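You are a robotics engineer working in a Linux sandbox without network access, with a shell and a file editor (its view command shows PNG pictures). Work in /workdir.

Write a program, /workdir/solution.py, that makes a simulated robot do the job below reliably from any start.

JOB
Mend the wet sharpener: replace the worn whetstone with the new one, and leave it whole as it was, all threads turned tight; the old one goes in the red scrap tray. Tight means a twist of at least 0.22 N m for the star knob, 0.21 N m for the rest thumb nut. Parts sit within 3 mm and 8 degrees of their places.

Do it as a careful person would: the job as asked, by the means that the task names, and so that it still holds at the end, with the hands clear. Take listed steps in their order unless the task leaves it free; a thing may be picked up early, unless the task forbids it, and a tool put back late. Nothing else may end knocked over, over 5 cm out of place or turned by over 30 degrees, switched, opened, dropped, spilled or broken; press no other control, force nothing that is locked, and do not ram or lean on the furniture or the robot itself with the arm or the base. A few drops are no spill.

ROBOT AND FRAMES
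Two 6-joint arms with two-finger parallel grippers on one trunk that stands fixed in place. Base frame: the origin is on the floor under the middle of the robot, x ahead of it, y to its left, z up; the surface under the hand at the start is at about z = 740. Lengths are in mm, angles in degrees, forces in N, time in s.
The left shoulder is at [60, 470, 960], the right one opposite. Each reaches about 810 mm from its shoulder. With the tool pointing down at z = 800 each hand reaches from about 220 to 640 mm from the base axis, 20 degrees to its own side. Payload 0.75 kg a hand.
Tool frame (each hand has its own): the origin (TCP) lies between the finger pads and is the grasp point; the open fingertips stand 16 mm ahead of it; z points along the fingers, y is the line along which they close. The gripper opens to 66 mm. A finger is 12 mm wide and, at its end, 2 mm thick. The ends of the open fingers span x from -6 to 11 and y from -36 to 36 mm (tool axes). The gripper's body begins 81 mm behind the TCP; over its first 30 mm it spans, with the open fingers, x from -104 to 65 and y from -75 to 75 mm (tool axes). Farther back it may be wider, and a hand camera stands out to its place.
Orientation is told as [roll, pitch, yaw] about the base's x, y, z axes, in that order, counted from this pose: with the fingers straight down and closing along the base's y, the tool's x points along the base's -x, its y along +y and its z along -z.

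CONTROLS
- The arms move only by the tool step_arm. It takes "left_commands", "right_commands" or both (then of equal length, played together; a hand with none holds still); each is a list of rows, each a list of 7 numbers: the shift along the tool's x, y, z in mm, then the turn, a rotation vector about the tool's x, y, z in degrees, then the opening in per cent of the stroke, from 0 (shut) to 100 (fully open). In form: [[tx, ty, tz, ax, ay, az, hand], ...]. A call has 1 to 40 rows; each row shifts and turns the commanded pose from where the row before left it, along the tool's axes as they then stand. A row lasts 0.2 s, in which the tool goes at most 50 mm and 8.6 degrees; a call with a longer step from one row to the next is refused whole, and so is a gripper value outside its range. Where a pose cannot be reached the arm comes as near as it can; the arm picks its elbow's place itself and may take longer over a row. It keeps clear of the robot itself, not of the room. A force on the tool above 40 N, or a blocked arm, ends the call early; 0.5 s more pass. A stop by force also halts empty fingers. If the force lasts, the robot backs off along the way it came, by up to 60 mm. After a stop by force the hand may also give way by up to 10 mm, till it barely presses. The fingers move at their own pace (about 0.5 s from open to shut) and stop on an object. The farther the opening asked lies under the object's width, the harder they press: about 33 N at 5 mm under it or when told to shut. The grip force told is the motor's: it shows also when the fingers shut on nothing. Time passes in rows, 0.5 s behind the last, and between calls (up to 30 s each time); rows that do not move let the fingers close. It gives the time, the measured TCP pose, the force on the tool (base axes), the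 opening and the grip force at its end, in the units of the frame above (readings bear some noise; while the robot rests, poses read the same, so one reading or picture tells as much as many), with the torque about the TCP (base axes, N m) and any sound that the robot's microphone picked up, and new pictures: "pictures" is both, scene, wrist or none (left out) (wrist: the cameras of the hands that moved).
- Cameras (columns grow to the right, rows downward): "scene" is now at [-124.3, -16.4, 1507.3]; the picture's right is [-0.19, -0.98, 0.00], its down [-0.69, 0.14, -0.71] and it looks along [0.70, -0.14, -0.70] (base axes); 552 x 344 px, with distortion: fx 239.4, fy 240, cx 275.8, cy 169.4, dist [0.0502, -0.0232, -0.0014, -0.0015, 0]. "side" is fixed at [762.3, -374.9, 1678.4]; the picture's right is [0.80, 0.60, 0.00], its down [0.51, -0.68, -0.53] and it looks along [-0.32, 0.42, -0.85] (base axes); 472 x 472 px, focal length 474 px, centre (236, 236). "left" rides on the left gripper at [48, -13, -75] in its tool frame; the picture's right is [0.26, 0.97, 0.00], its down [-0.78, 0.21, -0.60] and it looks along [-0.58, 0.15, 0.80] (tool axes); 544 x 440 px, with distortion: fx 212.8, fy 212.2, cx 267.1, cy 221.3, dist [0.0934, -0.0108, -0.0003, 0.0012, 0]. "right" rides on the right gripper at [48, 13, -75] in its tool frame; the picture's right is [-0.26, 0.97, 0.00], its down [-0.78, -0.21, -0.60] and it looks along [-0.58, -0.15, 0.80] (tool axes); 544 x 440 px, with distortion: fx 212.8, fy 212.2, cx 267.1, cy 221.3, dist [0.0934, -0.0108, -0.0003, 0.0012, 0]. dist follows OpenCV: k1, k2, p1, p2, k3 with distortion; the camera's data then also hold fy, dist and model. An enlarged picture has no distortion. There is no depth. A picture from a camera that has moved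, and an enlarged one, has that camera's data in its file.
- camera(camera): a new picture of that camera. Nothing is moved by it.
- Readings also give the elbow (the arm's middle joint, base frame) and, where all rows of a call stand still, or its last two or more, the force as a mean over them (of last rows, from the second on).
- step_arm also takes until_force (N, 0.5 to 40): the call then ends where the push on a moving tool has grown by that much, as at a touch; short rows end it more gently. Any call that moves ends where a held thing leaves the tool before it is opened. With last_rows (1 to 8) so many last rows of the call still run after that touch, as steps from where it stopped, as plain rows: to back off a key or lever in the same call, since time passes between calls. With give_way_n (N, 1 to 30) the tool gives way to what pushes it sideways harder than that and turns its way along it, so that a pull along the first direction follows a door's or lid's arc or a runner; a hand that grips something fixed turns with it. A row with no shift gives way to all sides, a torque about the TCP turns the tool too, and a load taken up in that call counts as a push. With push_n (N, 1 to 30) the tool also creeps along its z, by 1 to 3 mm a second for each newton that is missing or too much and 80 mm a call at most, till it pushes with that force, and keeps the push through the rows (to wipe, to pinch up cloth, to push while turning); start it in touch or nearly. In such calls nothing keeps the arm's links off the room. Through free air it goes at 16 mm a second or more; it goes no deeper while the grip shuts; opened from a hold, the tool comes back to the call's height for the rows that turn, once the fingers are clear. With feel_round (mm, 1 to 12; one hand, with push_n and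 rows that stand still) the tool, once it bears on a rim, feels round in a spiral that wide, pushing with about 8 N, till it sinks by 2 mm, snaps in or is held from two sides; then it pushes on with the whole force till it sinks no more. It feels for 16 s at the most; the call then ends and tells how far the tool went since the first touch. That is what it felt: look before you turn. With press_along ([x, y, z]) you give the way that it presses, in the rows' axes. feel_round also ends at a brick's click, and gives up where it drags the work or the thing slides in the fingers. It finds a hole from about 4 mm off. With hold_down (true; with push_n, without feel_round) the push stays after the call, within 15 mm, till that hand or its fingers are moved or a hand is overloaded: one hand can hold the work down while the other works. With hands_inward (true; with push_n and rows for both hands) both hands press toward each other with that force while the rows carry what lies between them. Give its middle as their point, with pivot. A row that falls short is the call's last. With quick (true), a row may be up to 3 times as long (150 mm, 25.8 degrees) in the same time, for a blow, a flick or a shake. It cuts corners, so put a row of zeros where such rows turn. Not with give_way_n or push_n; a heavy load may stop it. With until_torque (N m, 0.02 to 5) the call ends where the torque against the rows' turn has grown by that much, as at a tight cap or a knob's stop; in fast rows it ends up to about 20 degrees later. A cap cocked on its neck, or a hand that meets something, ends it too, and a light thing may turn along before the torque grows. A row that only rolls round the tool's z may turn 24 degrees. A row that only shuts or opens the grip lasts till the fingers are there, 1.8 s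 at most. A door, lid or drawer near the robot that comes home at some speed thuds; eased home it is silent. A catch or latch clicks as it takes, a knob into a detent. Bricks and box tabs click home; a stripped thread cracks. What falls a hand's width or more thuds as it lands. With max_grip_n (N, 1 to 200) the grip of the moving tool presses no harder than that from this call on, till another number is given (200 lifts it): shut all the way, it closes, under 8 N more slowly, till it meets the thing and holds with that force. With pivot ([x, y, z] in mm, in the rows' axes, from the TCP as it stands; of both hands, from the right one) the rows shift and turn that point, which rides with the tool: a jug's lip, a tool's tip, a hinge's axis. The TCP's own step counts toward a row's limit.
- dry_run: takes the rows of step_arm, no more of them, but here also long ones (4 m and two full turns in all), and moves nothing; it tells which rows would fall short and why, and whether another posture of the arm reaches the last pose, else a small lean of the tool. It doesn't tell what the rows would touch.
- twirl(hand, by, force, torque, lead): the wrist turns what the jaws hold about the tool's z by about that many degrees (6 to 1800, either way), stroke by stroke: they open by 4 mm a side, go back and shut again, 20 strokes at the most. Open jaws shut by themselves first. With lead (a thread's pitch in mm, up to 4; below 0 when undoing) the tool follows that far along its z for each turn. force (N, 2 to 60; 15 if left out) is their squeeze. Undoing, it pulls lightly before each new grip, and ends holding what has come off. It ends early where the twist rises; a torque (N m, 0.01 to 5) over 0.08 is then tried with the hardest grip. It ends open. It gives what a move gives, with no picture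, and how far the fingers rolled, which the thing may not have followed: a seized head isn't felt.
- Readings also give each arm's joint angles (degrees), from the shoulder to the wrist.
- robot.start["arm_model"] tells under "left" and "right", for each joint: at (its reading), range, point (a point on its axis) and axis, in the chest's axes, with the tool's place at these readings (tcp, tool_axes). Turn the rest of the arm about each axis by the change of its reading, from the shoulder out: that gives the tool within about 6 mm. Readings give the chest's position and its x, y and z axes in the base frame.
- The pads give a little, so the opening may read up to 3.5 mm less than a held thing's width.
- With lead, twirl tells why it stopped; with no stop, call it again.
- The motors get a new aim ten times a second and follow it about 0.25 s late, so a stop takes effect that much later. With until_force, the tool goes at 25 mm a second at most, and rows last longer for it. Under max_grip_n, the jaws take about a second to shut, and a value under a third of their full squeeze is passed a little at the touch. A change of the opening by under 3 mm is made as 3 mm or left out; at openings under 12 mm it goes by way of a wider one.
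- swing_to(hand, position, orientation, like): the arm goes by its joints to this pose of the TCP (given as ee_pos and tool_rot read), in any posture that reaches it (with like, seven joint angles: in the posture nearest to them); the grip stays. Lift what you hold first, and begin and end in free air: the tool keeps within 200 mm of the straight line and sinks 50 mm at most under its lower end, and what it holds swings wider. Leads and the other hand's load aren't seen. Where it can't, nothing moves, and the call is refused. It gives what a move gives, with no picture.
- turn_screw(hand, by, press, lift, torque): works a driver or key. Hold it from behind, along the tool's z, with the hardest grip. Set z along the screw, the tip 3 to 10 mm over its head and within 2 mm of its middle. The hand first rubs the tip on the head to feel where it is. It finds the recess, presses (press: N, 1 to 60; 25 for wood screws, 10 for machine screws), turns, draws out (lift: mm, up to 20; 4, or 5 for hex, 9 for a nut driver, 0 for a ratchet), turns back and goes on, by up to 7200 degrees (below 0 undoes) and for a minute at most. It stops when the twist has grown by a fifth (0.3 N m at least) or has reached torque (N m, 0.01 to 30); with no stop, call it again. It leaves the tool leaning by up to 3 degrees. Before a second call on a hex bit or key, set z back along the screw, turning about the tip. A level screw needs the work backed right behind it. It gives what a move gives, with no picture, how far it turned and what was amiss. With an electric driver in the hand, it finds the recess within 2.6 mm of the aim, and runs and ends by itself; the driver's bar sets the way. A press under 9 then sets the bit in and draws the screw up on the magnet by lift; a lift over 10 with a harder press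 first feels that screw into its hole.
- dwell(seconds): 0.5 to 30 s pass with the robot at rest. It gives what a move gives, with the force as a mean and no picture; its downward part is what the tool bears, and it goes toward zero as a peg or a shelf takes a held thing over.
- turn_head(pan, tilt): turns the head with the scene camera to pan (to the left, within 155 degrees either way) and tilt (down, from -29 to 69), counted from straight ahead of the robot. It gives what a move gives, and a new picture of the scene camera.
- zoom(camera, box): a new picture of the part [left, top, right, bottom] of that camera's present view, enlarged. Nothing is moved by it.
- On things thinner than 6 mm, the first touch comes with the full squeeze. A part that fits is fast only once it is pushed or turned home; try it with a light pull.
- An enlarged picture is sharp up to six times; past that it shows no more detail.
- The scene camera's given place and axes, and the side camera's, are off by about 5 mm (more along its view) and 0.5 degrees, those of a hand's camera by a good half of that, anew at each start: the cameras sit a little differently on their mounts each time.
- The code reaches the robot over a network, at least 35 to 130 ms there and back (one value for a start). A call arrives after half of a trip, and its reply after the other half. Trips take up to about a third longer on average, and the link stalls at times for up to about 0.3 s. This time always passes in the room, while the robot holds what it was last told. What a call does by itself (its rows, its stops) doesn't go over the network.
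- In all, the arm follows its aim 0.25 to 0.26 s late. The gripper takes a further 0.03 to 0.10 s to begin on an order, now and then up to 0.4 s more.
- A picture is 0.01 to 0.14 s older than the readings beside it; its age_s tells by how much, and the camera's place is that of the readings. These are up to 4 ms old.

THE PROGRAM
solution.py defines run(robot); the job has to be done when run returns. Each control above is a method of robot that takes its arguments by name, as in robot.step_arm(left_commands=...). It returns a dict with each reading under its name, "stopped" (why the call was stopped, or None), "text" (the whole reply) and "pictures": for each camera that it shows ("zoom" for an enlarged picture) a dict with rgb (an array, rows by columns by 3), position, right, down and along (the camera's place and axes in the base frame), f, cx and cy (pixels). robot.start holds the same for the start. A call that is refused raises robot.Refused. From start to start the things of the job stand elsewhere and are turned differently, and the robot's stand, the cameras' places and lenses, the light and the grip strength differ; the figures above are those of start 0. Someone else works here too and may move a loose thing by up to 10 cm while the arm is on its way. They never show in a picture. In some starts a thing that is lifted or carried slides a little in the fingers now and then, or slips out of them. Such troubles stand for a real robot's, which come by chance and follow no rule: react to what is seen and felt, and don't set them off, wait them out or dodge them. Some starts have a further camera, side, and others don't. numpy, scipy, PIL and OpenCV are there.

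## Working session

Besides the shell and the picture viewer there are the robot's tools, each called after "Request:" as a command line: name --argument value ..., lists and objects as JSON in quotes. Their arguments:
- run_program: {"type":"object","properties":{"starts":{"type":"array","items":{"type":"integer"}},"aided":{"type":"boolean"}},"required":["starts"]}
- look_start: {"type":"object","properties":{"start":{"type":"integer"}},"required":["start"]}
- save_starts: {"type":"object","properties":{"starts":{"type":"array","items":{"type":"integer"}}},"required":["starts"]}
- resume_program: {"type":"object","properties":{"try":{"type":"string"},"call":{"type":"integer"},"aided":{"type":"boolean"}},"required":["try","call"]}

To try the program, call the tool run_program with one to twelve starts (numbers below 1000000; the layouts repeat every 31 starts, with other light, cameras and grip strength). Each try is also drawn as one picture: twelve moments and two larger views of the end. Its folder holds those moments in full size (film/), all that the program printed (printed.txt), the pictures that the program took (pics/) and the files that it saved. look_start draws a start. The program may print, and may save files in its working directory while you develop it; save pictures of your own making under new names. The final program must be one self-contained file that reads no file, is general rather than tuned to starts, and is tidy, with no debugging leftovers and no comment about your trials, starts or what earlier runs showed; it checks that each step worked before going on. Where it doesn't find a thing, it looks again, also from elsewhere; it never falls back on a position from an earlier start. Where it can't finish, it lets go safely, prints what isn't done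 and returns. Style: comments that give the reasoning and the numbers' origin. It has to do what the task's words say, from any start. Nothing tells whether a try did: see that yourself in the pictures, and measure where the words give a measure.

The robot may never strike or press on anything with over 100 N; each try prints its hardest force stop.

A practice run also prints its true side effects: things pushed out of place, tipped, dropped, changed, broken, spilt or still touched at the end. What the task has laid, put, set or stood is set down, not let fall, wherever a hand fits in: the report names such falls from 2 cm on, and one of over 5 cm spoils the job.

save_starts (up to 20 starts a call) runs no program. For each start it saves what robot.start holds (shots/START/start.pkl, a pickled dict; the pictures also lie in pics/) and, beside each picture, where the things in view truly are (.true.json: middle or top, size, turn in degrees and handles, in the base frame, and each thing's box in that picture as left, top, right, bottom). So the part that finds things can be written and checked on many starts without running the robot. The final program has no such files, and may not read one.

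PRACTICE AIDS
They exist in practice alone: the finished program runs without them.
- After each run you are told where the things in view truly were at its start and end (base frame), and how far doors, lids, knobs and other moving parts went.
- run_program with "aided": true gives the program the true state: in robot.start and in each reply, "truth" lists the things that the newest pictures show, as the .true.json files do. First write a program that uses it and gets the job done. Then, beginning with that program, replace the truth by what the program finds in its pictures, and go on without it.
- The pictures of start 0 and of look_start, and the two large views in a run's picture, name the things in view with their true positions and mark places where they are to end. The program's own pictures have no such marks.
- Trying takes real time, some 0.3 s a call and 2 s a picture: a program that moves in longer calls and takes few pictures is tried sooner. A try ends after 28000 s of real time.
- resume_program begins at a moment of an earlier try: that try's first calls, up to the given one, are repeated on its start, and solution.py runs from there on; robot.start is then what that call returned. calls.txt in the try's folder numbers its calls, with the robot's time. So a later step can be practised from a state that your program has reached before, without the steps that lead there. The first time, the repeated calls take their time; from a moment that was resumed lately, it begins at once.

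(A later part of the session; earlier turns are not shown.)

```bash
cd /workdir; cat src/5_*.py src/6_*.py
```

```text
# ----------------------------------------------------------------------------------------- arms

class Linkage:
    """An arm's geometry in the base frame; the sizes are those of robot.start["arm_model"].
    With all six joints at zero the arm stands straight up."""

    LINKS = np.array([ORIGIN, (59.55, 0, 300), 300 * EZ, ORIGIN, ORIGIN, 199.74 * EZ])
    UPPER_ARM, FOREARM, HAND = length(LINKS[[1, 2, 5]])
    CRANK = np.degrees(np.arctan2(LINKS[1, 0], LINKS[1, 2]))
    LOW, HIGH = np.array([(-175, -104, 2, -175, -105, -175), (175, 70, 178, 175, 126, 175)])

    def __init__(self, sign, chest):
        self.sign, self.shoulder = sign, np.add(chest, (60, 470 * sign, 0))
        self.axes = np.array([-sign * EZ, EY, EY, -sign * EZ, EY, -sign * EZ])
        # Here, ahead of its shoulder, the hand neither hides the board nor hinders the other.
        self.idle = self.joints(down(self.shoulder + (200, 70 * sign, 80)))

    def frames(self, q):
        T = frame(place=self.shoulder)
        for angle, axis, link in zip(q, self.axes, self.LINKS):
            yield T
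            R = turn(angle * axis)
            T = T @ frame(R, R @ link)
        yield T

    def pose(self, q):
        return list(self.frames(q))[-1]

    def slope(self, q, point=ORIGIN):
        """The shift of a point of the tool, and its turn, per degree of each joint."""
        *joints, tool = self.frames(q)
        axes = np.array([T[:3, :3] @ axis for T, axis in zip(joints, self.axes)])
        arms = apply(tool, point) - np.array(joints)[:, :3, 3]
        return np.hstack([np.radians(np.cross(axes, arms)), axes]).T

    def levers(self, q, point=ORIGIN):
        """The lever (m) with which a weight at that point bears on each joint."""
        return -np.degrees(self.slope(q, point)[2]) / 1000

    def wrist(self, tool):
        """The wrist's middle as seen from the shoulder."""
        return tool[:3, 3] - self.HAND * tool[:3, 2] - self.shoulder

    def joints(self, tool):
        """The joint angles for a pose, with the elbow up."""
        wrist, a, b = self.wrist(tool), self.UPPER_ARM, self.FOREARM
        bend = np.arccos(np.clip((wrist @ wrist - a * a - b * b) / (2 * a * b), -1, 1))
        lift = (np.arctan2(wrist[2], length(wrist[:2]))
                + np.arctan2(b * np.sin(bend), a + b * np.cos(bend)))
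        shoulder, elbow = 90 - np.degrees(lift) - self.CRANK, np.degrees(bend) + self.CRANK
        R = (turn(heading(wrist) * EZ) @ turn((shoulder + elbow) * EY)).T @ tool[:3, :3]
        return np.array([-self.sign * heading(wrist), shoulder, elbow, -self.sign * heading(R[:, 2]),
                         np.degrees(np.arccos(np.clip(R[2, 2], -1, 1))),
                         -self.sign * heading((-R[2, 0], R[2, 1]))])


class Drive:
    """Moves an arm's joints to given angles.

    A soft joint with friction stays put while its command lies within some play of it, and is
    dragged along beyond that. So a command runs ahead of its joint by the play, and above it by
    the droop under the arm's weight and the load. What this leaves over is learnt as it goes.
    """

    # In degrees, and degrees per m of lever; from how the readings follow small steps.
    PLAY = np.array([0.28, 0.16, 0.28, 0.16, 0.13, 0.27])
    PLAY_PER_LEVER = np.array([0, 1.1, 0.46, 0, 0, 0])
    DROOP_PER_LEVER = np.array([0, 2.7, 0.48, 5.2, 3.6, 0])
    STIFFNESS = np.array([3, 3, 2.8, 1, 1.5, 0.5])      # N m per degree
    JITTER = 0.5        # each new command lands about this far (mm) from where it is sent
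    STROKE = 66

    def __init__(self, robot, side):
        self.robot, self.side = robot, side
        self.arm = Linkage(1 if side == "left" else -1, robot.start["chest position"])
        self.opening, self.weight, self.load_point = self.STROKE, 0, ORIGIN
        self.bias, self.extra_play = np.zeros(6), np.zeros(6)
        self.read(robot.start)
        self.restart()

    def read(self, reply):
        self.reply, self.gap = reply, reply[self.side + "_finger_gap"]
        roll, pitch, yaw = reply[self.side + "_tool_rot"]
        tool = frame(turn(yaw * EZ) @ turn(pitch * EY) @ turn(roll * EX) @ DOWN,
                     reply[self.side + "_ee_pos"])
        # Joints and pose are both rounded to 0.1; each is the sharper in other directions.
        q = np.delete(reply[self.side + "_joint angles"], 2)
        self.q, _ = kalman(q, np.eye(6), self.arm.slope(q), offset(tool, self.arm.pose(q)),
                           variances(3 * [2], 3 * [1]))
        self.twist = tool[:3, 2] @ reply[self.side + "_ft_torque"]

    def restart(self):
        """At the start and after a stop the command is not told; it must be about the one that
        keeps the arm where it is. Its error is a rigid move about where it stands now."""
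        self.command = self.aim(self.q, 0)
        self.anchor = self.command[:3, 3]
        self.doubt = variances(3 * [3], 3 * [0.4], 6 * [0.12], 6 * [0.07])

    def play(self, q):
        return self.PLAY + self.PLAY_PER_LEVER * np.abs(self.arm.levers(q)) + self.extra_play

    def aim(self, q, way):
        """The command that leaves the joints at q when they come this way (1, -1, or 0: idle)."""
        droop = (self.DROOP_PER_LEVER * self.arm.levers(q)
                 + self.weight * self.arm.levers(q, self.load_point) / self.STIFFNESS)
        return self.arm.pose(q - droop - self.bias + way * self.play(q))

    def row(self, shift=ORIGIN, spin=ORIGIN):
        self.command = self.command @ frame(turn(spin), shift)
        return [*map(float, shift), *map(float, spin), 100 * self.opening / self.STROKE]

    def rows_to(self, aim):
        """Rows to that command, within a row's limits of 50 mm and 8.6 degrees."""
        count = int((length(offset(aim, self.command).reshape(2, 3)) / (49, 8.5)).max()) + 1
        for left in range(count, 0, -1):
            step = inverse(self.command) @ aim
            yield self.row(step[:3, 3] / left, turn_vector(step[:3, :3]) / left)

    def run(self, rows, **options):
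        """Play the rows. Returns why the robot stopped early, if it did."""
        for first in range(0, len(rows), 40):
            self.read(self.robot.step_arm(**{self.side + "_commands": rows[first:first + 40]},
                                          **options))
            if self.reply["stopped"]:
                self.restart()
                break
        return self.reply["stopped"]

    def follow(self, path, free=True, **options):
        """Go through the joint angles of the path, about a row each. Only a move through free
        air tells anything about the arm itself."""
        start, q, way, rows = self.q, self.q, np.zeros(6), []
        for goal in path:
            moving = np.abs(goal - q) > 0.04        # less is lost in the readings' rounding
            q, way = np.where(moving, goal, q), np.where(moving, np.sign(goal - q), way)
            rows += self.rows_to(self.aim(q, way))
        stopped = self.run(rows, **options)
        if stopped:
            raise Trouble(stopped)
        if free:
            self.learn(q, way, np.abs(q - start))

    def learn(self, expected, way, distance):
        """Share the joints' miss out among the command's error, their bias and their play."""
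        miss, slipped = self.q - expected, (way == 0) & (np.abs(self.q - expected) > 0.12)
        way = np.where(slipped, np.sign(miss), way)
        miss += slipped * way * self.play(expected)
        rigid = np.eye(6)
        rigid[:3, 3:] = np.radians(np.cross(np.eye(3), self.command[:3, 3] - self.anchor)).T
        gearing = np.linalg.pinv(self.arm.slope(expected), 1e-4)
        slope = np.hstack([gearing @ rigid, np.eye(6), -np.diag(way)])
        # The straighter the arm, the farther its joints turn for the command's jitter.
        scatter = np.hypot(0.1, self.JITTER * length(gearing[:, :3]))
        # The bias wanders with the posture, and a miss far beyond the usual means it has jumped.
        jump = np.maximum(np.abs(miss) - 3 * scatter, 0)
        self.doubt += variances(np.zeros(6), 0.02 + 0.004 * np.minimum(distance, 25) + jump / 2,
                                6 * [0.01])
        noise = variances(np.where(way == 0, 99, scatter))
        change, self.doubt = kalman(np.zeros(18), self.doubt, slope, miss, noise)
        self.command = shifted(self.command, change[:6], self.anchor)
        # Larger misses than these come from touching something, not from the joints.
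        self.bias = np.clip(self.bias + change[6:12], -1.5, 1.5)
        self.extra_play = np.clip(self.extra_play + change[12:], -0.12, 0.4)

    def relax(self, **options):
        """Put the commands in the middle of the play, where the joints hold best."""
        self.follow([self.q], free=False, **options)

    def picture(self):
        self.relax(pictures="wrist")
        return self.reply["pictures"][self.side]

    def bear(self, weight, point=ORIGIN):
        self.weight, self.load_point = weight, point
        self.relax()

    def set_jaws(self, opening):
        self.opening = opening
        self.run([self.row()])

    def roll(self, angle, step=24, **options):
        """Turn the last joint alone, clockwise as seen from behind the tool."""
        count = int(np.ceil(abs(angle) / step))
        return self.run([self.row(spin=angle / count * EZ) for _ in range(count)], **options)


class Hand:
    """An arm that moves in the sharpener's frame, calibrated by its own camera.

    The calibration has 18 numbers: the errors of the six joint readings, of the camera's mount
    (shift and turn) and of the sharpener's place before the robot (shift and turn).
    """

    REACH = 593         # from shoulder to wrist; at 606 the arm is straight and cannot steer
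    EASY = 575          # farther out, each row's jitter lets the hand bob by several mm

    def __init__(self, robot, side, bench):
        self.drive, self.bench = Drive(robot, side), bench
        self.arm = self.drive.arm
        self.mount = inverse(self.arm.pose(self.drive.q)) @ View(robot.start["pictures"][side]).told
        self.errors = np.zeros(18)
        self.doubt = variances(3 * [1], 3 * [2], 3 * [3], 3 * [0.5], 3 * [10], 0.2, 0.2, 1)
        self.knows_fingers = self.calibrated = False
        # The part in the hand, and its pose in the tool's frame: as gripped, and as last seen.
        self.held = self.gripped = self.inhand = None

    # ---- where the hand is

    def base(self, errors):
        return shifted(self.bench.robot_base, errors[12:], ORIGIN)

    def pose_at(self, q, errors):
        return self.base(errors) @ self.arm.pose(q + errors[:6])

    def eye(self, errors):
        return shifted(self.mount, errors[6:12], self.mount[:3, 3])

    def camera(self, errors):
        return self.pose_at(self.drive.q, errors) @ self.eye(errors)

    @property
    def tool(self):
        return self.pose_at(self.drive.q, self.errors)

    @property
    def point(self):
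        """The point of the tool that has to be exact: a held part's base, else the pads."""
        return self.inhand[:3, 3] if self.held else PADS

    def joints(self, tool):
        q = self.arm.joints(inverse(self.base(self.errors)) @ tool) - self.errors[:6]
        return (q + 180) % 360 - 180

    def wrist(self, tool):
        return self.arm.wrist(inverse(self.base(self.errors)) @ tool)

    def within_reach(self, tool):
        """The pose, leaned toward the shoulder by as much as the arm needs to get there. Each
        degree gives 3.5 mm. Threads bear about 3 degrees, so from 2 on the arm stretches too."""
        axis = self.bench.robot_base[:3, :3] @ unit(np.cross(self.wrist(tool), EZ))
        pivot = apply(tool, self.point)
        reach = self.REACH + np.clip(0.7 * (length(self.wrist(tool)) - self.REACH - 7), 0, 7)
        for _ in range(60):
            excess = length(self.wrist(tool)) - reach
            if excess < 0.05:
                break
            tool = shifted(tool, np.r_[ORIGIN, axis * min(excess / 3.5, 3)], pivot)
        return tool

    def strain(self, tool, part, rise, reliefs):
        """How awkward it is to hold the part with the tool there and to lift it by rise; infinite
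        if that is out of reach, or if the hand would come too near to something."""
        slack = 3 if self.held else 0       # a grip never comes out quite as it was planned
        stretch = length(self.wrist(up(tool, rise)))
        if stretch > self.REACH + 12 + slack:       # up to there, a lean makes up for it
            return np.inf
        tool = self.within_reach(tool) if stretch > self.REACH else tool
        q, points = self.joints(tool), apply(up(tool, slack), hand_points(part.opening))
        tight, roomy = (relief.clearance(points) < 0 for relief in reliefs)
        if tight or np.minimum(q - self.arm.LOW, self.arm.HIGH - q).min() < 8 - slack:
            return np.inf
        # The camera looks along the tool's -x, and had best face the sharpener.
        averted = 1 + unit(tool[:2, 0]) @ unit((MIDDLE - tool[:3, 3])[:2])
        cramped = max(0, 260 - length(self.wrist(tool)[:2])) / 15
        # A finger in a stone's bore cannot keep far from the spindle, but should miss it.
        grazing = 8 - length(points[points[:, 2] < SPINDLE_TOP + slack, :2]).min(initial=8)
        return (tilt(tool) / 10 + 1.2 * averted + 3 * roomy + cramped + abs(q[5]) / 200
                + max(0, stretch - 550) / 20 + max(0, stretch - self.REACH) + grazing / 3)

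    # ---- looking

    def riders(self):
        """The fingers and what they hold."""
        held = [Body(self.held.shapes, self.inhand)] if self.held else []
        return [body.moved(self.tool) for body in [fingers(self.drive.gap), *held]]

    def learn(self, predict, seen, noise):
        """Correct the calibration by a pose that was seen; predict gives it for any errors."""
        before = self.errors
        for _ in range(2):
            expected = predict(self.errors)
            slope = np.transpose([offset(predict(self.errors + 0.01 * e), expected) / 0.01
                                  for e in np.eye(18)])
            self.errors, doubt = kalman(before, self.doubt, slope, offset(seen, expected)
                                        + slope @ (self.errors - before), noise)
        self.doubt = doubt

    def see_fingers(self, view):
        """The fingertips fix the camera's place on the gripper."""
        view.pose = self.eye(self.errors)
        shifts = [frame(place=p) for p in lattice(*3 * [spaced(-9, 9, 1.5)])]
        pose, found = fit(view, finger_ends(self.drive.gap), [], shifts,
                          variances(3 * [3], 3 * [0.02]))
        if found.share > 0.7:
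            def pads(camera):
                return frame(place=apply(inverse(camera), PADS))
            self.learn(lambda errors: pads(self.eye(errors)), pads(inverse(pose) @ view.pose),
                       variances(0.2, 0.2, 0.3, 3 * [1]))
            self.knows_fingers = True

    def look(self):
        """Take a picture, and calibrate the hand by what it shows of the sharpener."""
        view = View(self.drive.picture())
        if not self.knows_fingers and not self.held:
            self.see_fingers(view)
        # The errors change a little with the posture.
        self.doubt += variances(6 * [0.03], np.zeros(6), 3 * [0.2], ORIGIN)
        view.pose = self.camera(self.errors)
        landmarks = self.bench.landmarks()
        others = self.riders() + [p for p in self.bench.lying(self.held) if p not in landmarks]
        if self.calibrated:
            found = aim_camera(view, landmarks, others, 0, variances(3 * [3], 3 * [1]))
        else:
            found = aim_camera(view, landmarks, others, 7, variances(3 * [8], 3 * [2]))
        if found.share > 0.55 and found.count > 60:
            self.learn(self.camera, view.pose, found.covariance + variances(3 * [0.15], 3 * [0.04]))
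            self.calibrated = True
        view.pose = self.camera(self.errors)
        return view

    def see_held(self, view):
        """Find how the part sits in the fingers. One picture tells its distance badly, so it is
        taken to be where it was gripped, unless it has clearly slid down or swivelled."""
        if not self.holds():
            raise Trouble(f"the {self.held.name} has slipped out of the fingers")
        tool, axes = self.tool, np.kron(np.eye(2), self.tool[:3, :3])
        body = Body(self.held.shapes, tool @ self.gripped)
        firm = axes @ variances(0.7, 0.4, 0.7, 0.7, 1, 2 if self.held.tight else 1) @ axes.T

        def trial(changes, covariance):
            moves = [shifted(np.eye(4), change, apply(tool, PADS)) for change in changes]
            return fit(view, body, self.riders()[:1], moves, covariance)

        pose, found = trial(lattice([0], [0], spaced(-9, 1.5, 1.5), [0], [0], [0]),
                            firm + variances(0, 0, 4, ORIGIN))
        if found.share < 0.55:
            changes = lattice(spaced(-6, 6, 1.5), [0], spaced(-3, 9, 1.5), [0],
                              spaced(-12, 12, 4), [0])
            other, loose = trial(changes @ axes.T, axes @ variances(4, 1, 5, 2, 8, 3) @ axes.T)
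            if loose.share > 0.75:
                pose, found = other, loose
        if found.share < 0.45:      # it may not stand out against a shadow
            return
        if (length(offset(pose, body.pose).reshape(2, 3)) > (3, 4)).any():
            self.gripped = inverse(tool) @ pose
        else:
            pose, _ = trial([np.zeros(6)], firm)
        self.inhand = inverse(tool) @ pose

    # ---- moving

    def straight(self, start, goal, step):
        """Joint angles along a straight line, eased at both ends; step is the top speed per row."""
        change, pivot = offset(goal, start, self.point), apply(start, self.point)
        count = max(length(change[:3]) / step, length(change[3:]) / 6)
        return [self.joints(self.within_reach(shifted(start, share * change, pivot)))
                for share in eased(count)]

    def move(self, goal, step=12, free=True):
        self.drive.follow(self.straight(self.tool, goal, step), free)

    def miss(self, goal):
        return offset(self.within_reach(goal), self.tool, self.point)

    def settle(self, goal, tolerance):
        """Go to a pose in free air, and correct till the point is that near to its place."""
        far = 0
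        for _ in range(8):
            miss = self.miss(goal)
            # Height and lean matter less, and a stretched arm cannot keep them any better.
            if length(miss[:2]) < tolerance and abs(miss[2]) < 2.2 and length(miss[3:]) < 1.2:
                return
            far = far + 1 if length(miss[:3]) > 5 else 0
            if far > 4:
                raise Trouble("something holds the hand back")
            self.move(goal, step=6)

    def slide(self, line, start, end, step):
        """Take the tool from one height over a pose to another, where something may guide or
        stop its load. Tells whether it kept up; 3.5 mm of lag press with about 10 N."""
        for goal in (up(line, height) for height in spaced(start, end, step)[1:]):
            for _ in range(3):      # jitter alone can leave it behind, but not time after time
                self.move(goal, step=3, free=False)
                if np.sign(end - start) * self.miss(goal)[2] < 3.5:
                    break
            else:
                return False
        return True

    def travel(self, goal):
        """Go up, across and straight down to the goal, as low as clears everything."""
        start, relief = self.tool, self.bench.relief(self.held, 14, [SPINDLE])
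        points = hand_points(self.drive.gap if self.held else Drive.STROKE)
        if self.held:
            points = np.vstack([points, apply(self.inhand, self.held.points)])
        for level in np.arange(min(start[2, 3], goal[2, 3]), 400, 10):
            first, last = (up(T, max(0, level - T[2, 3])) for T in (start, goal))
            a, b = (self.joints(self.within_reach(T)) for T in (first, last))
            count = max(length(last[:3, 3] - first[:3, 3]) / 40, np.abs(b - a)[3:].max() / 8)
            across = [a + share * (b - a) for share in eased(count)]
            if all(relief.clearance(apply(self.pose_at(q, self.errors), points)) > 12
                   for q in across):
                self.drive.follow(self.straight(start, first, 25) + across)
                if last[2, 3] > goal[2, 3]:
                    self.move(goal, step=20)
                return
        raise GiveUp("there is no free way for the hand")

    def withdraw(self):
        self.travel(self.pose_at(self.arm.idle, self.errors))

    # ---- holding

    def shut_on(self, part):
        self.drive.set_jaws(0)
        if abs(self.drive.gap - part.width) > 3.5:
            self.drive.set_jaws(part.opening)
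            raise Trouble(f"the fingers missed the {part.name}")

    def take(self, part, grip):
        self.shut_on(part)
        self.gripped = self.inhand = inverse(self.tool) @ part.pose
        self.gripped[1, 3] = inverse(grip)[1, 3]        # the pads have centred it
        self.held, part.untouched = part, False
        self.drive.bear(part.weight, apply(self.inhand, part.middle))

    def holds(self):
        return self.held and abs(self.drive.gap - self.held.width) < 5

    def let_go(self):
        """Leave the weight to what is under the part, so that the arm doesn't spring, and open."""
        part, self.held = self.held, None
        part.pose = self.tool @ self.inhand
        self.drive.bear(0)
        self.drive.set_jaws(part.opening)
```

```bash
cd /workdir; cat src/7_*.py
```

```text
# ------------------------------------------------------------------------------------ the bench

MOVED = 110         # someone may move a loose thing by up to 10 cm


def merit(fitted):
    """The points of a fit that found an edge, less a part of those that did not."""
    _, found = fitted
    return found.count * found.share


class Bench:
    """What is known of the sharpener and the loose things round it."""

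    def __init__(self, robot):
        self.robot = robot
        # The base frame's pose: level, and as the head's camera with its mounting error has it.
        self.robot_base = self.head_base = None
        self.scene = None
        self.feeder, self.rest = make_feeder(), make_rest()
        self.nuts = [make_nut("left", POSTS[0]), make_nut("right", POSTS[1])]
        self.knob, self.flange = make_knob(), make_flange()
        self.worn, self.new, self.tray = make_worn_stone(), make_new_stone(), make_tray()
        self.in_the_way = [self.feeder, *self.nuts, self.rest, self.knob, self.flange]
        self.parts = [*self.in_the_way, self.worn, self.new, self.tray]
        self.fixtures = [SHARPENER, LEAFLET]

    def lying(self, but):
        return [part for part in self.parts if part is not but and part.pose is not None]

    def landmarks(self):
        return [SHARPENER, SPINDLE, *(part for part in self.parts if part.untouched)]

    def relief(self, but, margin, more=()):
        return Relief([*self.fixtures, *more, *self.lying(but)], margin)

    def free_poses(self, part, spots, turns, margin=4, reserved=()):
        """Spot by spot, the poses in which the part would lie clear of all else, on the board or
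        the housing."""
        ground, margins = self.relief(part, 0), self.relief(part, margin, reserved)
        for (x, y, _), level in zip(spots, ground.under(spots)):
            for pose in (at(x, y, level) @ turned for turned in turns if level in (0, DECK)):
                points = apply(pose, part.points)
                if margins.under(points).max() <= level and (ground.under(points) == level).mean() > 0.8:
                    yield pose

    def stands(self, part, sign):
        """Free places for the part, each with a price for its distance from the part's usual
        stand on that side."""
        usual = np.array([*part.stand, 0]) * (1, sign, 1)
        ways = lattice(spaced(-240, 240, 4), spaced(-200, 200, 8), [0])
        turns = [at(yaw=yaw) for yaw in range(0, 360 if part.period == 360 else 1, 90)]
        # The stands of the larger parts that are still to come off are kept free.
        reserved = [Body(other.shapes, at(other.stand[0], sign * other.stand[1]))
                    for other in (self.rest, self.flange) if other.untouched and other is not part]
        poses = self.free_poses(part, usual + ways[np.argsort(length(ways))], turns, 4, reserved)
        return [(length(pose[:2, 3] - usual[:2]) / 3, pose @ spin)
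                for pose in islice(poses, 250) for spin in part.spins]

    def stands_free(self, part):
        """Whether the part stands upright where it is in nothing's way."""
        spot, yaw = part.pose[:3, 3], heading(part.pose[:, 0])
        return any(length(offset(pose, part.pose)) < 5
                   for pose in self.free_poses(part, spot[None], [at(yaw=yaw)], 0))

    # ---- finding things

    def find_sharpener(self):
        """Fix the sharpener's frame by the head's camera. The robot faces the table, so the
        search covers what the arms can reach, with the board at about the height of the table."""
        for pan, tilt_down in ((0, 50), (20, 45), (-20, 55)):
            view = View(self.robot.turn_head(pan=pan, tilt=tilt_down)["pictures"]["scene"])
            guesses = likely_poses(view, SHARPENER.shapes, np.array([430, 0, BOARD_HEIGHT]),
                                   (180, 330), [at(yaw=yaw) for yaw in range(-24, 25, 6)],
                                   lambda turned, places: BOARD_HEIGHT)
            pose, found = max((fit(view, Body(SHARPENER.shapes, guess), [], [np.eye(4)],
                                   variances(10, 10, 5, 0.4, 0.4, 3)) for guess in guesses),
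                              key=lambda result: result[1].count)
            if found.share < 0.4:
                continue
            self.scene, self.head_base = view, inverse(pose)
            view.pose = self.head_base @ view.told
            close = self.overview(MIDDLE, (200, 420))
            found = aim_camera(close, self.landmarks(), [], 1, variances(3 * [5], 3 * [0.4]))
            if found.share > 0.45:
                self.head_base = close.pose @ inverse(close.told)
                self.robot_base = inverse(upright(inverse(self.head_base)))
                return
        raise GiveUp("the sharpener is not to be seen")

    def overview(self, centre, span):
        """An enlarged picture from the head, of the table within span of the centre."""
        corners = self.scene.project(centre * (1, 1, 0) + lattice(*zip(-np.array(span), span), (0, 90)))
        box = np.clip([corners.min(0), corners.max(0)], 0, self.scene.size).astype(int)
        view = View(self.robot.zoom(camera="scene", box=box.ravel().tolist())["pictures"]["zoom"])
        view.pose = self.head_base @ view.told
        return view

    def fit_near(self, view, part, believed, riders):
        """The part's pose and its match, within some millimetres of the believed pose."""
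        yaws = ((-8, 0, 8) if toppled(believed) else spaced(-36, 36, 9) if part.period == 72
                else (-4, 0, 4) if part.period else (0,))

        def trial(pose, spread, lean):
            shifts = (spaced(-2 * s, 2 * s, 1.5) if s > 1 else [0] for s in spread)
            moves = [shifted(np.eye(4), np.array([*shift, 0, 0, yaw]), pose[:3, 3])
                     for *shift, yaw in lattice(*shifts, yaws)]
            return fit(view, Body(part.shapes, pose), self.cover(part, riders), moves,
                       variances(spread, lean, lean, max(yaws) + 0.1))

        # One picture tells a small thing's distance badly. So it is taken to be centred on its
        # spindle or stud, or to lie on what is under it, unless that fits clearly worse.
        pose = part.levelled(believed)
        if part.guided(pose):
            pose[:2, 3], spread = part.seat[:2, 3], (0.5, 0.5, 3)
        else:
            ground = np.median(self.relief(part, 0).under(apply(pose, part.points)))
            pose, spread = up(pose, ground - part.lowest(pose)), (3, 3, 0.8)
        pose, found = trial(pose, spread, 1)
        if found.share < 0.75:
            other, loose = trial(believed, (3, 3, 2), 3)
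            if loose.share > found.share + 0.2:
                return other, loose
        return pose, found

    def locate(self, view, part, riders=()):
        return self.accept(part, *self.fit_near(view, part, part.pose, riders), 0.5)

    def candidates(self, view, part, centre, span, riders=(), raised=0):
        """Fits of the part within span of the centre, best first. Once it has been handled, it
        may lie in any way on whatever is there, or be on its seat."""
        relief, others = self.relief(part, 0), self.cover(part, riders)
        feet = part.points[::len(part.points) // 100 + 1]

        def support(turned, places):
            points = apply(turned, feet)
            ground = relief.under((places[:, None] + points).reshape(-1, 3))
            return (ground.reshape(len(places), -1) - points[:, 2]).max(1) + raised

        step = np.clip(np.degrees(4 * view.pixel_size(centre) / part.radius), 4, 15)
        fits = []
        for lie in part.lies[:1] if part.pose is None else part.lies:
            period = part.period if tilt(lie) < 1 else 360
            turns = [at(yaw=yaw) @ lie for yaw in np.arange(0, period or 1, step if part.period else 15)]
            covariance = variances(6, 6, 3, 4, 4, 5 if period else 0.1)
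            fits += [fit(view, Body(part.shapes, guess), others, [np.eye(4)], covariance, (9, 5, 3))
                     for guess in likely_poses(view, part.shapes, centre, span, turns, support)]
        if part.pose is not None and part.seat is not None and (abs(part.seat[:2, 3] - centre[:2]) < span).all():
            fits.append(self.fit_near(view, part, up(part.seat, 3), riders))
        for twin in (nut for nut in self.nuts if part in self.nuts and nut is not part):
            fits = [one for one in fits if length((one[0] - twin.pose)[:2, 3]) > twin.radius]
        return sorted(fits, key=merit, reverse=True)

    def board_candidates(self, part, raised=0):
        """As candidates, from the head: on each half of the board and the table round it."""
        fits = [one for centre in np.array([(20.0, 220, 0), (20, -220, 0)]) for one in
                self.candidates(self.overview(centre, (210, 260)), part, centre, (180, 230), (), raised)]
        return sorted(fits, key=merit, reverse=True)

    def choose(self, part, fits, share=0.55, count=14):
        return bool(fits) and self.accept(part, *fits[0], share, count)

    def any_moved(self, view, place, held, riders):
        """Whether the tray or the waiting stone, if near the place, is found to have been moved."""
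        for thing in (self.tray, self.new):
            centre = thing.pose[:3, 3]
            near = length(centre - place[:3, 3]) < thing.radius + held.radius + MOVED
            if near and thing is not held and not self.locate(view, thing, riders):
                # It may just be out of sight, so only a clear match counts.
                self.choose(thing, self.candidates(view, thing, centre, 2 * [MOVED], riders), 0.7, 50)
            if length(thing.pose[:3, 3] - centre) > 8:
                return True
        return False

    def cover(self, part, riders):
        return [*riders, SHARPENER, SPINDLE, *self.lying(part)]

    @staticmethod
    def accept(part, pose, found, share, count=14):
        if found.share < share or found.count < count:
            return False
        # A slight tilt is the match's error: the part stands on something level.
        level = part.levelled(pose)
        part.pose = pose if length(offset(pose, level)[3:]) > 3 else level
        return True

    def search_board(self, part, raised=0):
        if not self.choose(part, self.board_candidates(part, raised)):
            raise Trouble(f"the {part.name} is not to be seen")

    def find_new_stone(self):
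        self.search_board(self.new, BATTENS.top)
        self.fixtures.append(Body([BATTENS], at(*self.new.pose[:2, 3])))
```

```bash
cd /workdir; cat src/8_*.py
```

```text
# -------------------------------------------------------------------------------------- the job

PITCH = 1.25        # of the M8 threads
LOOSE = 7           # a nut or the knob is free, and rests on its thread's start, this far up
STROKE = 288        # four lobes of the knob; the wrist has 350 degrees
# A bore catches its pin from about 1.2 mm off. After a miss, the aim goes round in two rings,
# each beginning along the tool's x, where its camera is least sure.
RETRIES = [(0, 0), (0, 0), (1.4, 0), (-1.4, 0), (0, 1.3), (0, -1.3),
           (2.6, 0), (-2.6, 0), (1.4, 2), (-1.4, -2), (1.4, -2), (-1.4, 2)]


class Job:
    def __init__(self, robot):
        self.bench = Bench(robot)
        self.hands = [Hand(robot, side, self.bench) for side in ("left", "right")]
        self.hand = None        # the one over the board; the other waits
        self.part = None        # the one that it works on

    def steps(self):
        """The steps in the leaflet's order, each as its words, its method and any arguments."""
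        bench = self.bench
        yield "find the sharpener", self.survey
        yield "find the scrap tray", bench.search_board, bench.tray
        yield "find the new stone", bench.find_new_stone
        for hand in self.hands:
            yield f"calibrate the {hand.drive.side} hand", self.calibrate, hand
        for part in bench.in_the_way:
            yield f"take off the {part.name}", self.lay_aside, part
        yield "put the worn stone in the scrap tray", self.scrap, bench.worn
        for part in [bench.new, *reversed(bench.in_the_way)]:
            if part.tight:
                yield f"fit and tighten the {part.name}", self.fasten, part
            else:
                yield f"fit the {part.name}", self.refit, part

    def persist(self, words, method, *arguments):
        for attempt in range(6):
            try:
                if attempt:
                    self.recover()
                return method(*arguments)
            except Trouble as trouble:
                print(f"Trying to {words}: {trouble}.")
        raise GiveUp("no attempt worked")

    def recover(self):
        """After a trouble, lay aside what the hand holds for a fresh grip; else get it clear, and
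        see afresh where and how the part lies."""
        hand, part = self.hand, self.part
        if hand and hand.holds():
            # If no stand will do, it goes back where it came from.
            self.put(part, lambda hand: self.stands(part)(hand) + [(99, part.pose)])
            return
        if hand and hand.held:
            hand.let_go()
        elif hand:
            hand.drive.set_jaws(np.clip(hand.drive.gap + 8, hand.drive.opening, Drive.STROKE))
        if hand:
            hand.move(up(hand.tool, 30), free=False)
        if part:
            self.search(part)

    def finish(self):
        """Leave both hands empty and clear of the work."""
        hand = self.hand
        if hand and not hand.holds():
            self.part = None
        try:
            if hand and (hand.held or hand.drive.opening == 0):
                self.persist("let go", self.recover)
        except GiveUp:
            if hand.held:       # lower it till something bears it
                hand.slide(hand.tool, 0, TABLE - hand.tool[2, 3], 4)
                hand.let_go()
        self.use(None)

    # ---- getting ready

    def survey(self):
        for drive in (hand.drive for hand in self.hands):
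            way = drive.arm.idle - drive.q
            drive.follow([drive.q + share * way for share in eased(np.abs(way).max() / 4)])
        self.bench.find_sharpener()

    def use(self, hand):
        if self.hand not in (None, hand):
            self.hand.withdraw()
        self.hand = hand

    def calibrate(self, hand):
        """Look at the sharpener from well above it. Turning the hand between the looks tells the
        errors of the arm from those of the camera's mount."""
        self.use(hand)
        for x, y, z, yaw in ((-80, 100, 235, -35), (-90, 20, 220, 25), (-10, 140, 215, -90)):
            hand.travel(down((x, y * hand.arm.sign, z), yaw * hand.arm.sign))
            hand.look()
        if not (hand.calibrated and hand.knows_fingers):
            raise Trouble("its camera does not make out the sharpener and the fingers")

    # ---- choosing hand, grip and place
    # Places are given as a function of the hand: a list of prices and poses, cheapest first.

    def stands(self, part):
        """Places to lay the part aside, the same way up as it is."""
        if toppled(part.pose):
            return self.clearings(part, part.lie_at(part.pose)[0])
        return lambda hand: self.bench.stands(part, hand.arm.sign)

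    def clearings(self, part, lie):
        """Places for the part to lie like that, from which the hand could turn it farther up.
        A leaning hand needs much room, so they are sought all over the board."""
        onward = [grip for grip in (part.turning if toppled(lie) else part.grips)
                  if max((T @ grip)[2, 2] for T in (lie, part.next_lie(lie))) < -0.6]
        spots = lattice(spaced(-90, 150, 24), spaced(-360, 360, 24), [0])
        turns = [at(yaw=yaw) @ lie for yaw in range(0, 360, 30)]
        poses, reliefs = list(self.bench.free_poses(part, spots, turns, 8)), self.reliefs(part)

        @lru_cache
        def places(hand):
            priced = [(min(hand.strain(pose @ grip, part, 6, reliefs) for grip in onward), pose)
                      for pose in poses]
            return sorted((place for place in priced if place[0] < np.inf), key=lambda place: place[0])
        return places

    def reliefs(self, part):
        held = self.hand and self.hand.held
        return [self.bench.relief(part, margin) for margin in (0 if held else 2, 9)]

    def best_place(self, hand, part, grip, places, reliefs):
        best, choice = np.inf, None
        for price, pose in places:
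            if price > best:
                break
            price += hand.strain(pose @ grip, part, part.guided(pose) + 6, reliefs)
            if price < best:
                best, choice = price, pose
        return best, choice

    def plan(self, part, places):
        """The hand and the grip that best take the part to one of the places; None if neither
        hand reaches both ends. The part's pose is spun to the like-looking one that is meant."""
        reliefs, best, choice = self.reliefs(part), np.inf, None
        starts = [(0, part.pose @ spin) for spin in part.spins]
        places = lru_cache(places)
        for hand, grip in product(self.hands, part.turning if toppled(part.pose) else part.grips):
            price, start = self.best_place(hand, part, grip, starts, reliefs)
            if price < best:
                price += self.best_place(hand, part, grip, places(hand), reliefs)[0]
                price += hand is not self.hand
            if price < best:
                best, choice, part.pose = price, (hand, grip), start
        return choice

    # ---- finding a part

    def regard(self, part, distance, span):
        """Point a hand at the part's place from that far, and tell what may be the part."""
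        centre = apply(part.pose, part.middle)
        centre[2] = self.bench.relief(part, 6).under(centre[None])[0] + part.middle[2]
        reliefs = self.reliefs(None)
        tools = [down(centre, yaw, pitch) @ frame(place=-distance * EZ)
                 for yaw in range(0, 360, 30) for pitch in range(-40, 41, 10)]
        hand, tool = min(product(self.hands, tools), key=lambda pair: (
            pair[0].strain(pair[1], part, 0, reliefs) + 3 * (pair[0] is not self.hand)))
        self.use(hand)
        hand.drive.opening = Drive.STROKE
        hand.travel(tool)
        return self.bench.candidates(hand.look(), part, centre, 2 * [span], hand.riders())

    def search(self, part):
        """Find a part that has fallen or been moved: roughly from high over its last place, or
        else from the head; then from close by, which shows how it lies."""
        last = part.pose
        for from_head in (False, True):
            if from_head:
                self.use(None)
            fits = self.bench.board_candidates(part) if from_head else self.regard(part, 170, MOVED)
            fits = [pose for pose, found in fits if found.share > 0.5]
            for _ in range(3):
                if not fits:
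                    break
                part.pose = fits[0]
                fits = [pose for pose in fits if length((pose - part.pose)[:2, 3]) > 20]
                if self.bench.choose(part, self.regard(part, min(170, 30 + 2 * part.radius), 20)):
                    return
            part.pose = last
        raise Trouble(f"the {part.name} is not to be seen")

    def find(self, part):
        """Tells whether the part showed where the hand is, without a search."""
        if self.bench.locate(self.hand.look(), part, self.hand.riders()):
            return True
        self.search(part)
        return False

    # ---- carrying

    def hover(self, part, places):
        """Bring a hand over the part, till it lies where the grip was planned. Returns that."""
        self.part = part
        for _ in range(4):
            choice = self.plan(part, places)
            if choice is None:
                return None
            hand, grip = choice
            self.use(hand)
            hand.drive.opening = part.opening
            hand.travel(up(part.pose @ grip, part.height + 12))
            if self.find(part):
                miss = hand.miss(up(part.pose @ grip, part.height + 12))
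                if (length(miss.reshape(2, 3)) < 9).all():
                    return grip
        raise Trouble("it does not lie where it was seen")

    def pick(self, part, places):
        """Take the part and lift it free. False if no hand can take it to the places."""
        if part.threaded:
            self.undo(part)
        grip = self.hover(part, places)
        if grip is None:
            return False
        hand = self.hand
        hand.settle(up(part.pose @ grip, part.height + 6), 1.5)
        if not hand.slide(part.pose @ grip, part.height + 6, 4, 12):
            raise Trouble("the fingers came down on something")
        if not self.bench.locate(hand.look(), part, hand.riders()):
            raise Trouble("it is not between the fingers")
        hand.settle(part.pose @ grip, 0.9)
        hand.take(part, grip)
        start = hand.tool
        if not hand.slide(start, 0, part.guided(part.pose) + 7, 5):
            hand.move(start, free=False)
            hand.let_go()
            part.threaded = bool(part.tight and part.guided(part.pose))
            raise Trouble("it does not come free")
        return True

    def approach(self, part, places):
        """Bring the held part over the best of the places, and return that. Over the board it
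        stays higher than any loose thing till a look has shown that none has been moved."""
        hand = self.hand
        for _ in range(4):
            _, place = self.best_place(hand, part, inverse(hand.inhand), places(hand),
                                       self.reliefs(part))
            if place is None:
                break
            height = max(part.guided(place) + 14, 45 - place[2, 3])
            hand.travel(up(place @ inverse(hand.inhand), height))
            view = hand.look()
            hand.see_held(view)
            if place[2, 3] >= DECK or not self.bench.any_moved(view, place, part, hand.riders()):
                return place
        raise Trouble("the hand cannot get it there as it holds it")

    def put(self, part, places):
        """Set the held part down at the best of the places, and see where it has come to lie."""
        hand = self.hand
        place = self.approach(part, places)
        depth = part.guided(place)
        for retry in RETRIES if depth else RETRIES[:2]:
            aim = frame(place=apply(at(yaw=heading(hand.tool[:, 0])), (*retry, 0))) @ place
            hand.settle(up(aim @ inverse(hand.inhand), depth + 5), 1.5)
            if depth:
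                hand.see_held(hand.look())
                hand.settle(up(aim @ inverse(hand.inhand), depth + 4), 0.8)
            # The last step presses lightly, so that the part surely stands before it is let go.
            line = aim @ inverse(hand.inhand)
            hand.slide(line, depth + 4, -1.5, 3.5)
            if hand.miss(line)[2] > (-2.5 if depth else -4):
                break
            hand.slide(hand.tool, 0, hand.miss(line)[2] + depth + 6, 5)
        else:
            raise Trouble("it does not go down into its place")
        hand.let_go()
        hand.slide(hand.tool, 0, part.height + 12, 15)
        self.find(part)

    def bring(self, part, places):
        """Tells whether a hand could take the part to one of the places, and has done so."""
        if not self.pick(part, places):
            return False
        self.put(part, places)
        return True

    def carry(self, part, places):
        """Bring the part to the places, if need be by way of others: a toppled one is turned up
        a quarter turn at a time, and from a stand the other hand may reach farther."""
        for _ in range(6):
            if toppled(part.pose):
                lie = part.next_lie(part.lie_at(part.pose)[0])
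                if self.bring(part, self.clearings(part, lie)):
                    continue
            elif self.bring(part, places):
                if not toppled(part.pose):
                    return
                continue
            if not self.bring(part, self.stands(part)):
                break
        raise GiveUp(f"neither hand can bring the {part.name} to its place")

    def lay_aside(self, part):
        if not self.bench.stands_free(part):
            self.carry(part, lambda hand: self.bench.stands(part, hand.arm.sign))

    def scrap(self, part):
        tray = self.bench.tray
        self.carry(part, lambda hand: [(0, up(tray.pose, TRAY_FLOOR) @ spin) for spin in part.spins])
        inside = apply(inverse(tray.pose), part.pose[:3, 3])
        if np.abs(inside[:2]).max() > 26 or tilt(part.pose) > 6:
            raise Trouble("it does not lie flat in the tray")

    def refit(self, part):
        place = up(part.seat, LOOSE if part.tight else 0)
        self.carry(part, lambda hand: [(0, place @ spin) for spin in part.spins])
        miss = offset(part.pose, place)
        if length(miss[:3]) > 2.8 or tilt(part.pose) > 4 or part.period == 360 and abs(miss[5]) > 6:
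            raise Trouble("it does not sit in its place")

    def fasten(self, part):
        if not part.threaded:
            self.refit(part)
        self.tighten(part)

    # ---- threads

    def over_thread(self, part):
        """Bring a hand round the part, with its wrist in the middle of its range. Returns the
        tool's pose there; it is the same at any height of the part, as the pads are long enough."""
        centre = up(part.seat, min(part.grips, key=tilt)[2, 3])[:3, 3]
        # The hand at work keeps on, unless it would be much stretched and the other one less so.
        hand = min(self.hands, key=lambda hand: (
            max(Hand.EASY, length(hand.wrist(down(centre)))) + 2 * (hand is not self.hand)))
        self.part = part

        def axis():
            yaws = heading(part.pose[:, 0]) + 90 + np.arange(0, 360, 36)
            poses = [hand.within_reach(down(centre, yaw)) for yaw in yaws]
            return min(poses, key=lambda pose: abs(hand.joints(pose)[5]))

        def go_over():
            self.use(hand)
            hand.drive.opening = part.opening
            hand.travel(up(axis(), part.height + 12))

        go_over()
        if not self.find(part):
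            go_over()
        if length((part.pose - part.seat)[:2, 3]) > 3 or toppled(part.pose):
            part.threaded = False
            raise Trouble("it is not on its thread")
        if tilt(axis()) > 6:
            raise GiveUp(f"neither hand can stand straight over the {part.name}")
        hand.settle(up(axis(), part.height + 8), 1.5)
        if not hand.slide(axis(), part.height + 8, 2, 12):
            raise Trouble("the fingers came down on something")
        hand.look()
        part.untouched = False
        return axis()

    def angle(self, axis):
        """How far the hand is turned about the thread."""
        hand = self.hand
        return hand.arm.sign * (hand.joints(axis) - hand.drive.q)[5]

    def wind(self, axis, angle):
        """Turn the open hand to that angle about the thread, and centre it there."""
        hand = self.hand
        if length(hand.wrist(axis)) > Hand.EASY:        # or a finger may dip beside the tool rest
            hand.move(up(axis @ at(yaw=self.angle(axis)), 6), free=False)
        if hand.drive.roll(angle - self.angle(axis), until_torque=0.25):
            raise Trouble("a finger caught on something")
        hand.settle(axis @ at(yaw=angle), 1.0)

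    def stroke(self, part, axis, way, **options):
        """One turn of the wrist with the part. Tells whether the twist ended it."""
        drive = self.hand.drive
        self.wind(axis, -way * STROKE / 2)
        self.hand.shut_on(part)
        stopped = drive.roll(way * STROKE, **options)
        if abs(drive.gap - part.width) > 5:
            raise Trouble("it has slipped out of the fingers")
        drive.set_jaws(part.opening)
        return stopped

    def risen(self, part, axis):
        """How far the part stands over its seat, as seen from just above it."""
        self.wind(axis, 0)
        self.hand.slide(axis, 0, part.height + 12, 15)
        self.find(part)
        rise = (part.pose - part.seat)[2, 3]
        part.threaded = rise < LOOSE - 2
        return rise

    def undo(self, part):
        axis = self.over_thread(part)
        turns = max(0, part.seat[2, 3] + LOOSE - part.pose[2, 3]) / PITCH + 1
        for _ in range(int(np.ceil(turns * 360 / STROKE))):
            self.stroke(part, axis, -1)
        part.pose = at(*part.seat[:3, 3] + LOOSE * EZ, heading(part.pose[:, 0]))
        self.risen(part, axis)
        if part.threaded:
            raise Trouble("it has not come up its thread")

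    def tighten(self, part):
        axis = self.over_thread(part)
        hand, drive = self.hand, self.hand.drive
        # A stop comes a quarter of a second late, so the last turn before the seat goes slowly.
        # In quick rows the wrist's own drag can show as 0.12 N m.
        part.threaded = True
        quick = ((part.pose - part.seat)[2, 3] / PITCH - 0.8) * 360 / STROKE
        for count in range(int(quick) + 5):
            if self.stroke(part, axis, 1, step=24 if count + 1 < quick else 8, until_torque=0.22):
                break
        # Grip afresh with room to turn on, a whole number of the knob's lobes back.
        self.wind(axis, self.angle(axis) % 72 - 72)
        drive.roll(-6)
        drive.roll(6, step=2)
        friction, twists = drive.twist, []
        hand.shut_on(part)
        # The twist grows by about 0.02 N m a degree, till the pads slip at about 0.35.
        while len(twists) < 25 and max(twists, default=0) < 1.5 * part.tight:
            drive.roll(2)
            twists.append(friction - drive.twist)
        drive.relax()
        drive.set_jaws(part.opening)
        part.pose = at(*part.seat[:3, 3], heading(part.pose[:, 0]))
        if self.risen(part, axis) > 2.5 or max(twists) < 1.15 * part.tight:
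            raise Trouble("it is not tight on its seat")


def run(robot):
    job = Job(robot)
    steps = list(job.steps())
    try:
        while steps:
            job.persist(*steps[0])
            steps.pop(0)
    except (GiveUp, robot.Refused) as reason:
        print(f"Giving up: {reason}. Not done: {'; '.join(step[0] for step in steps)}.")
    try:
        job.finish()
    except (GiveUp, Trouble, robot.Refused) as reason:
        print(f"The hand is not clear of the work: {reason}.")
```

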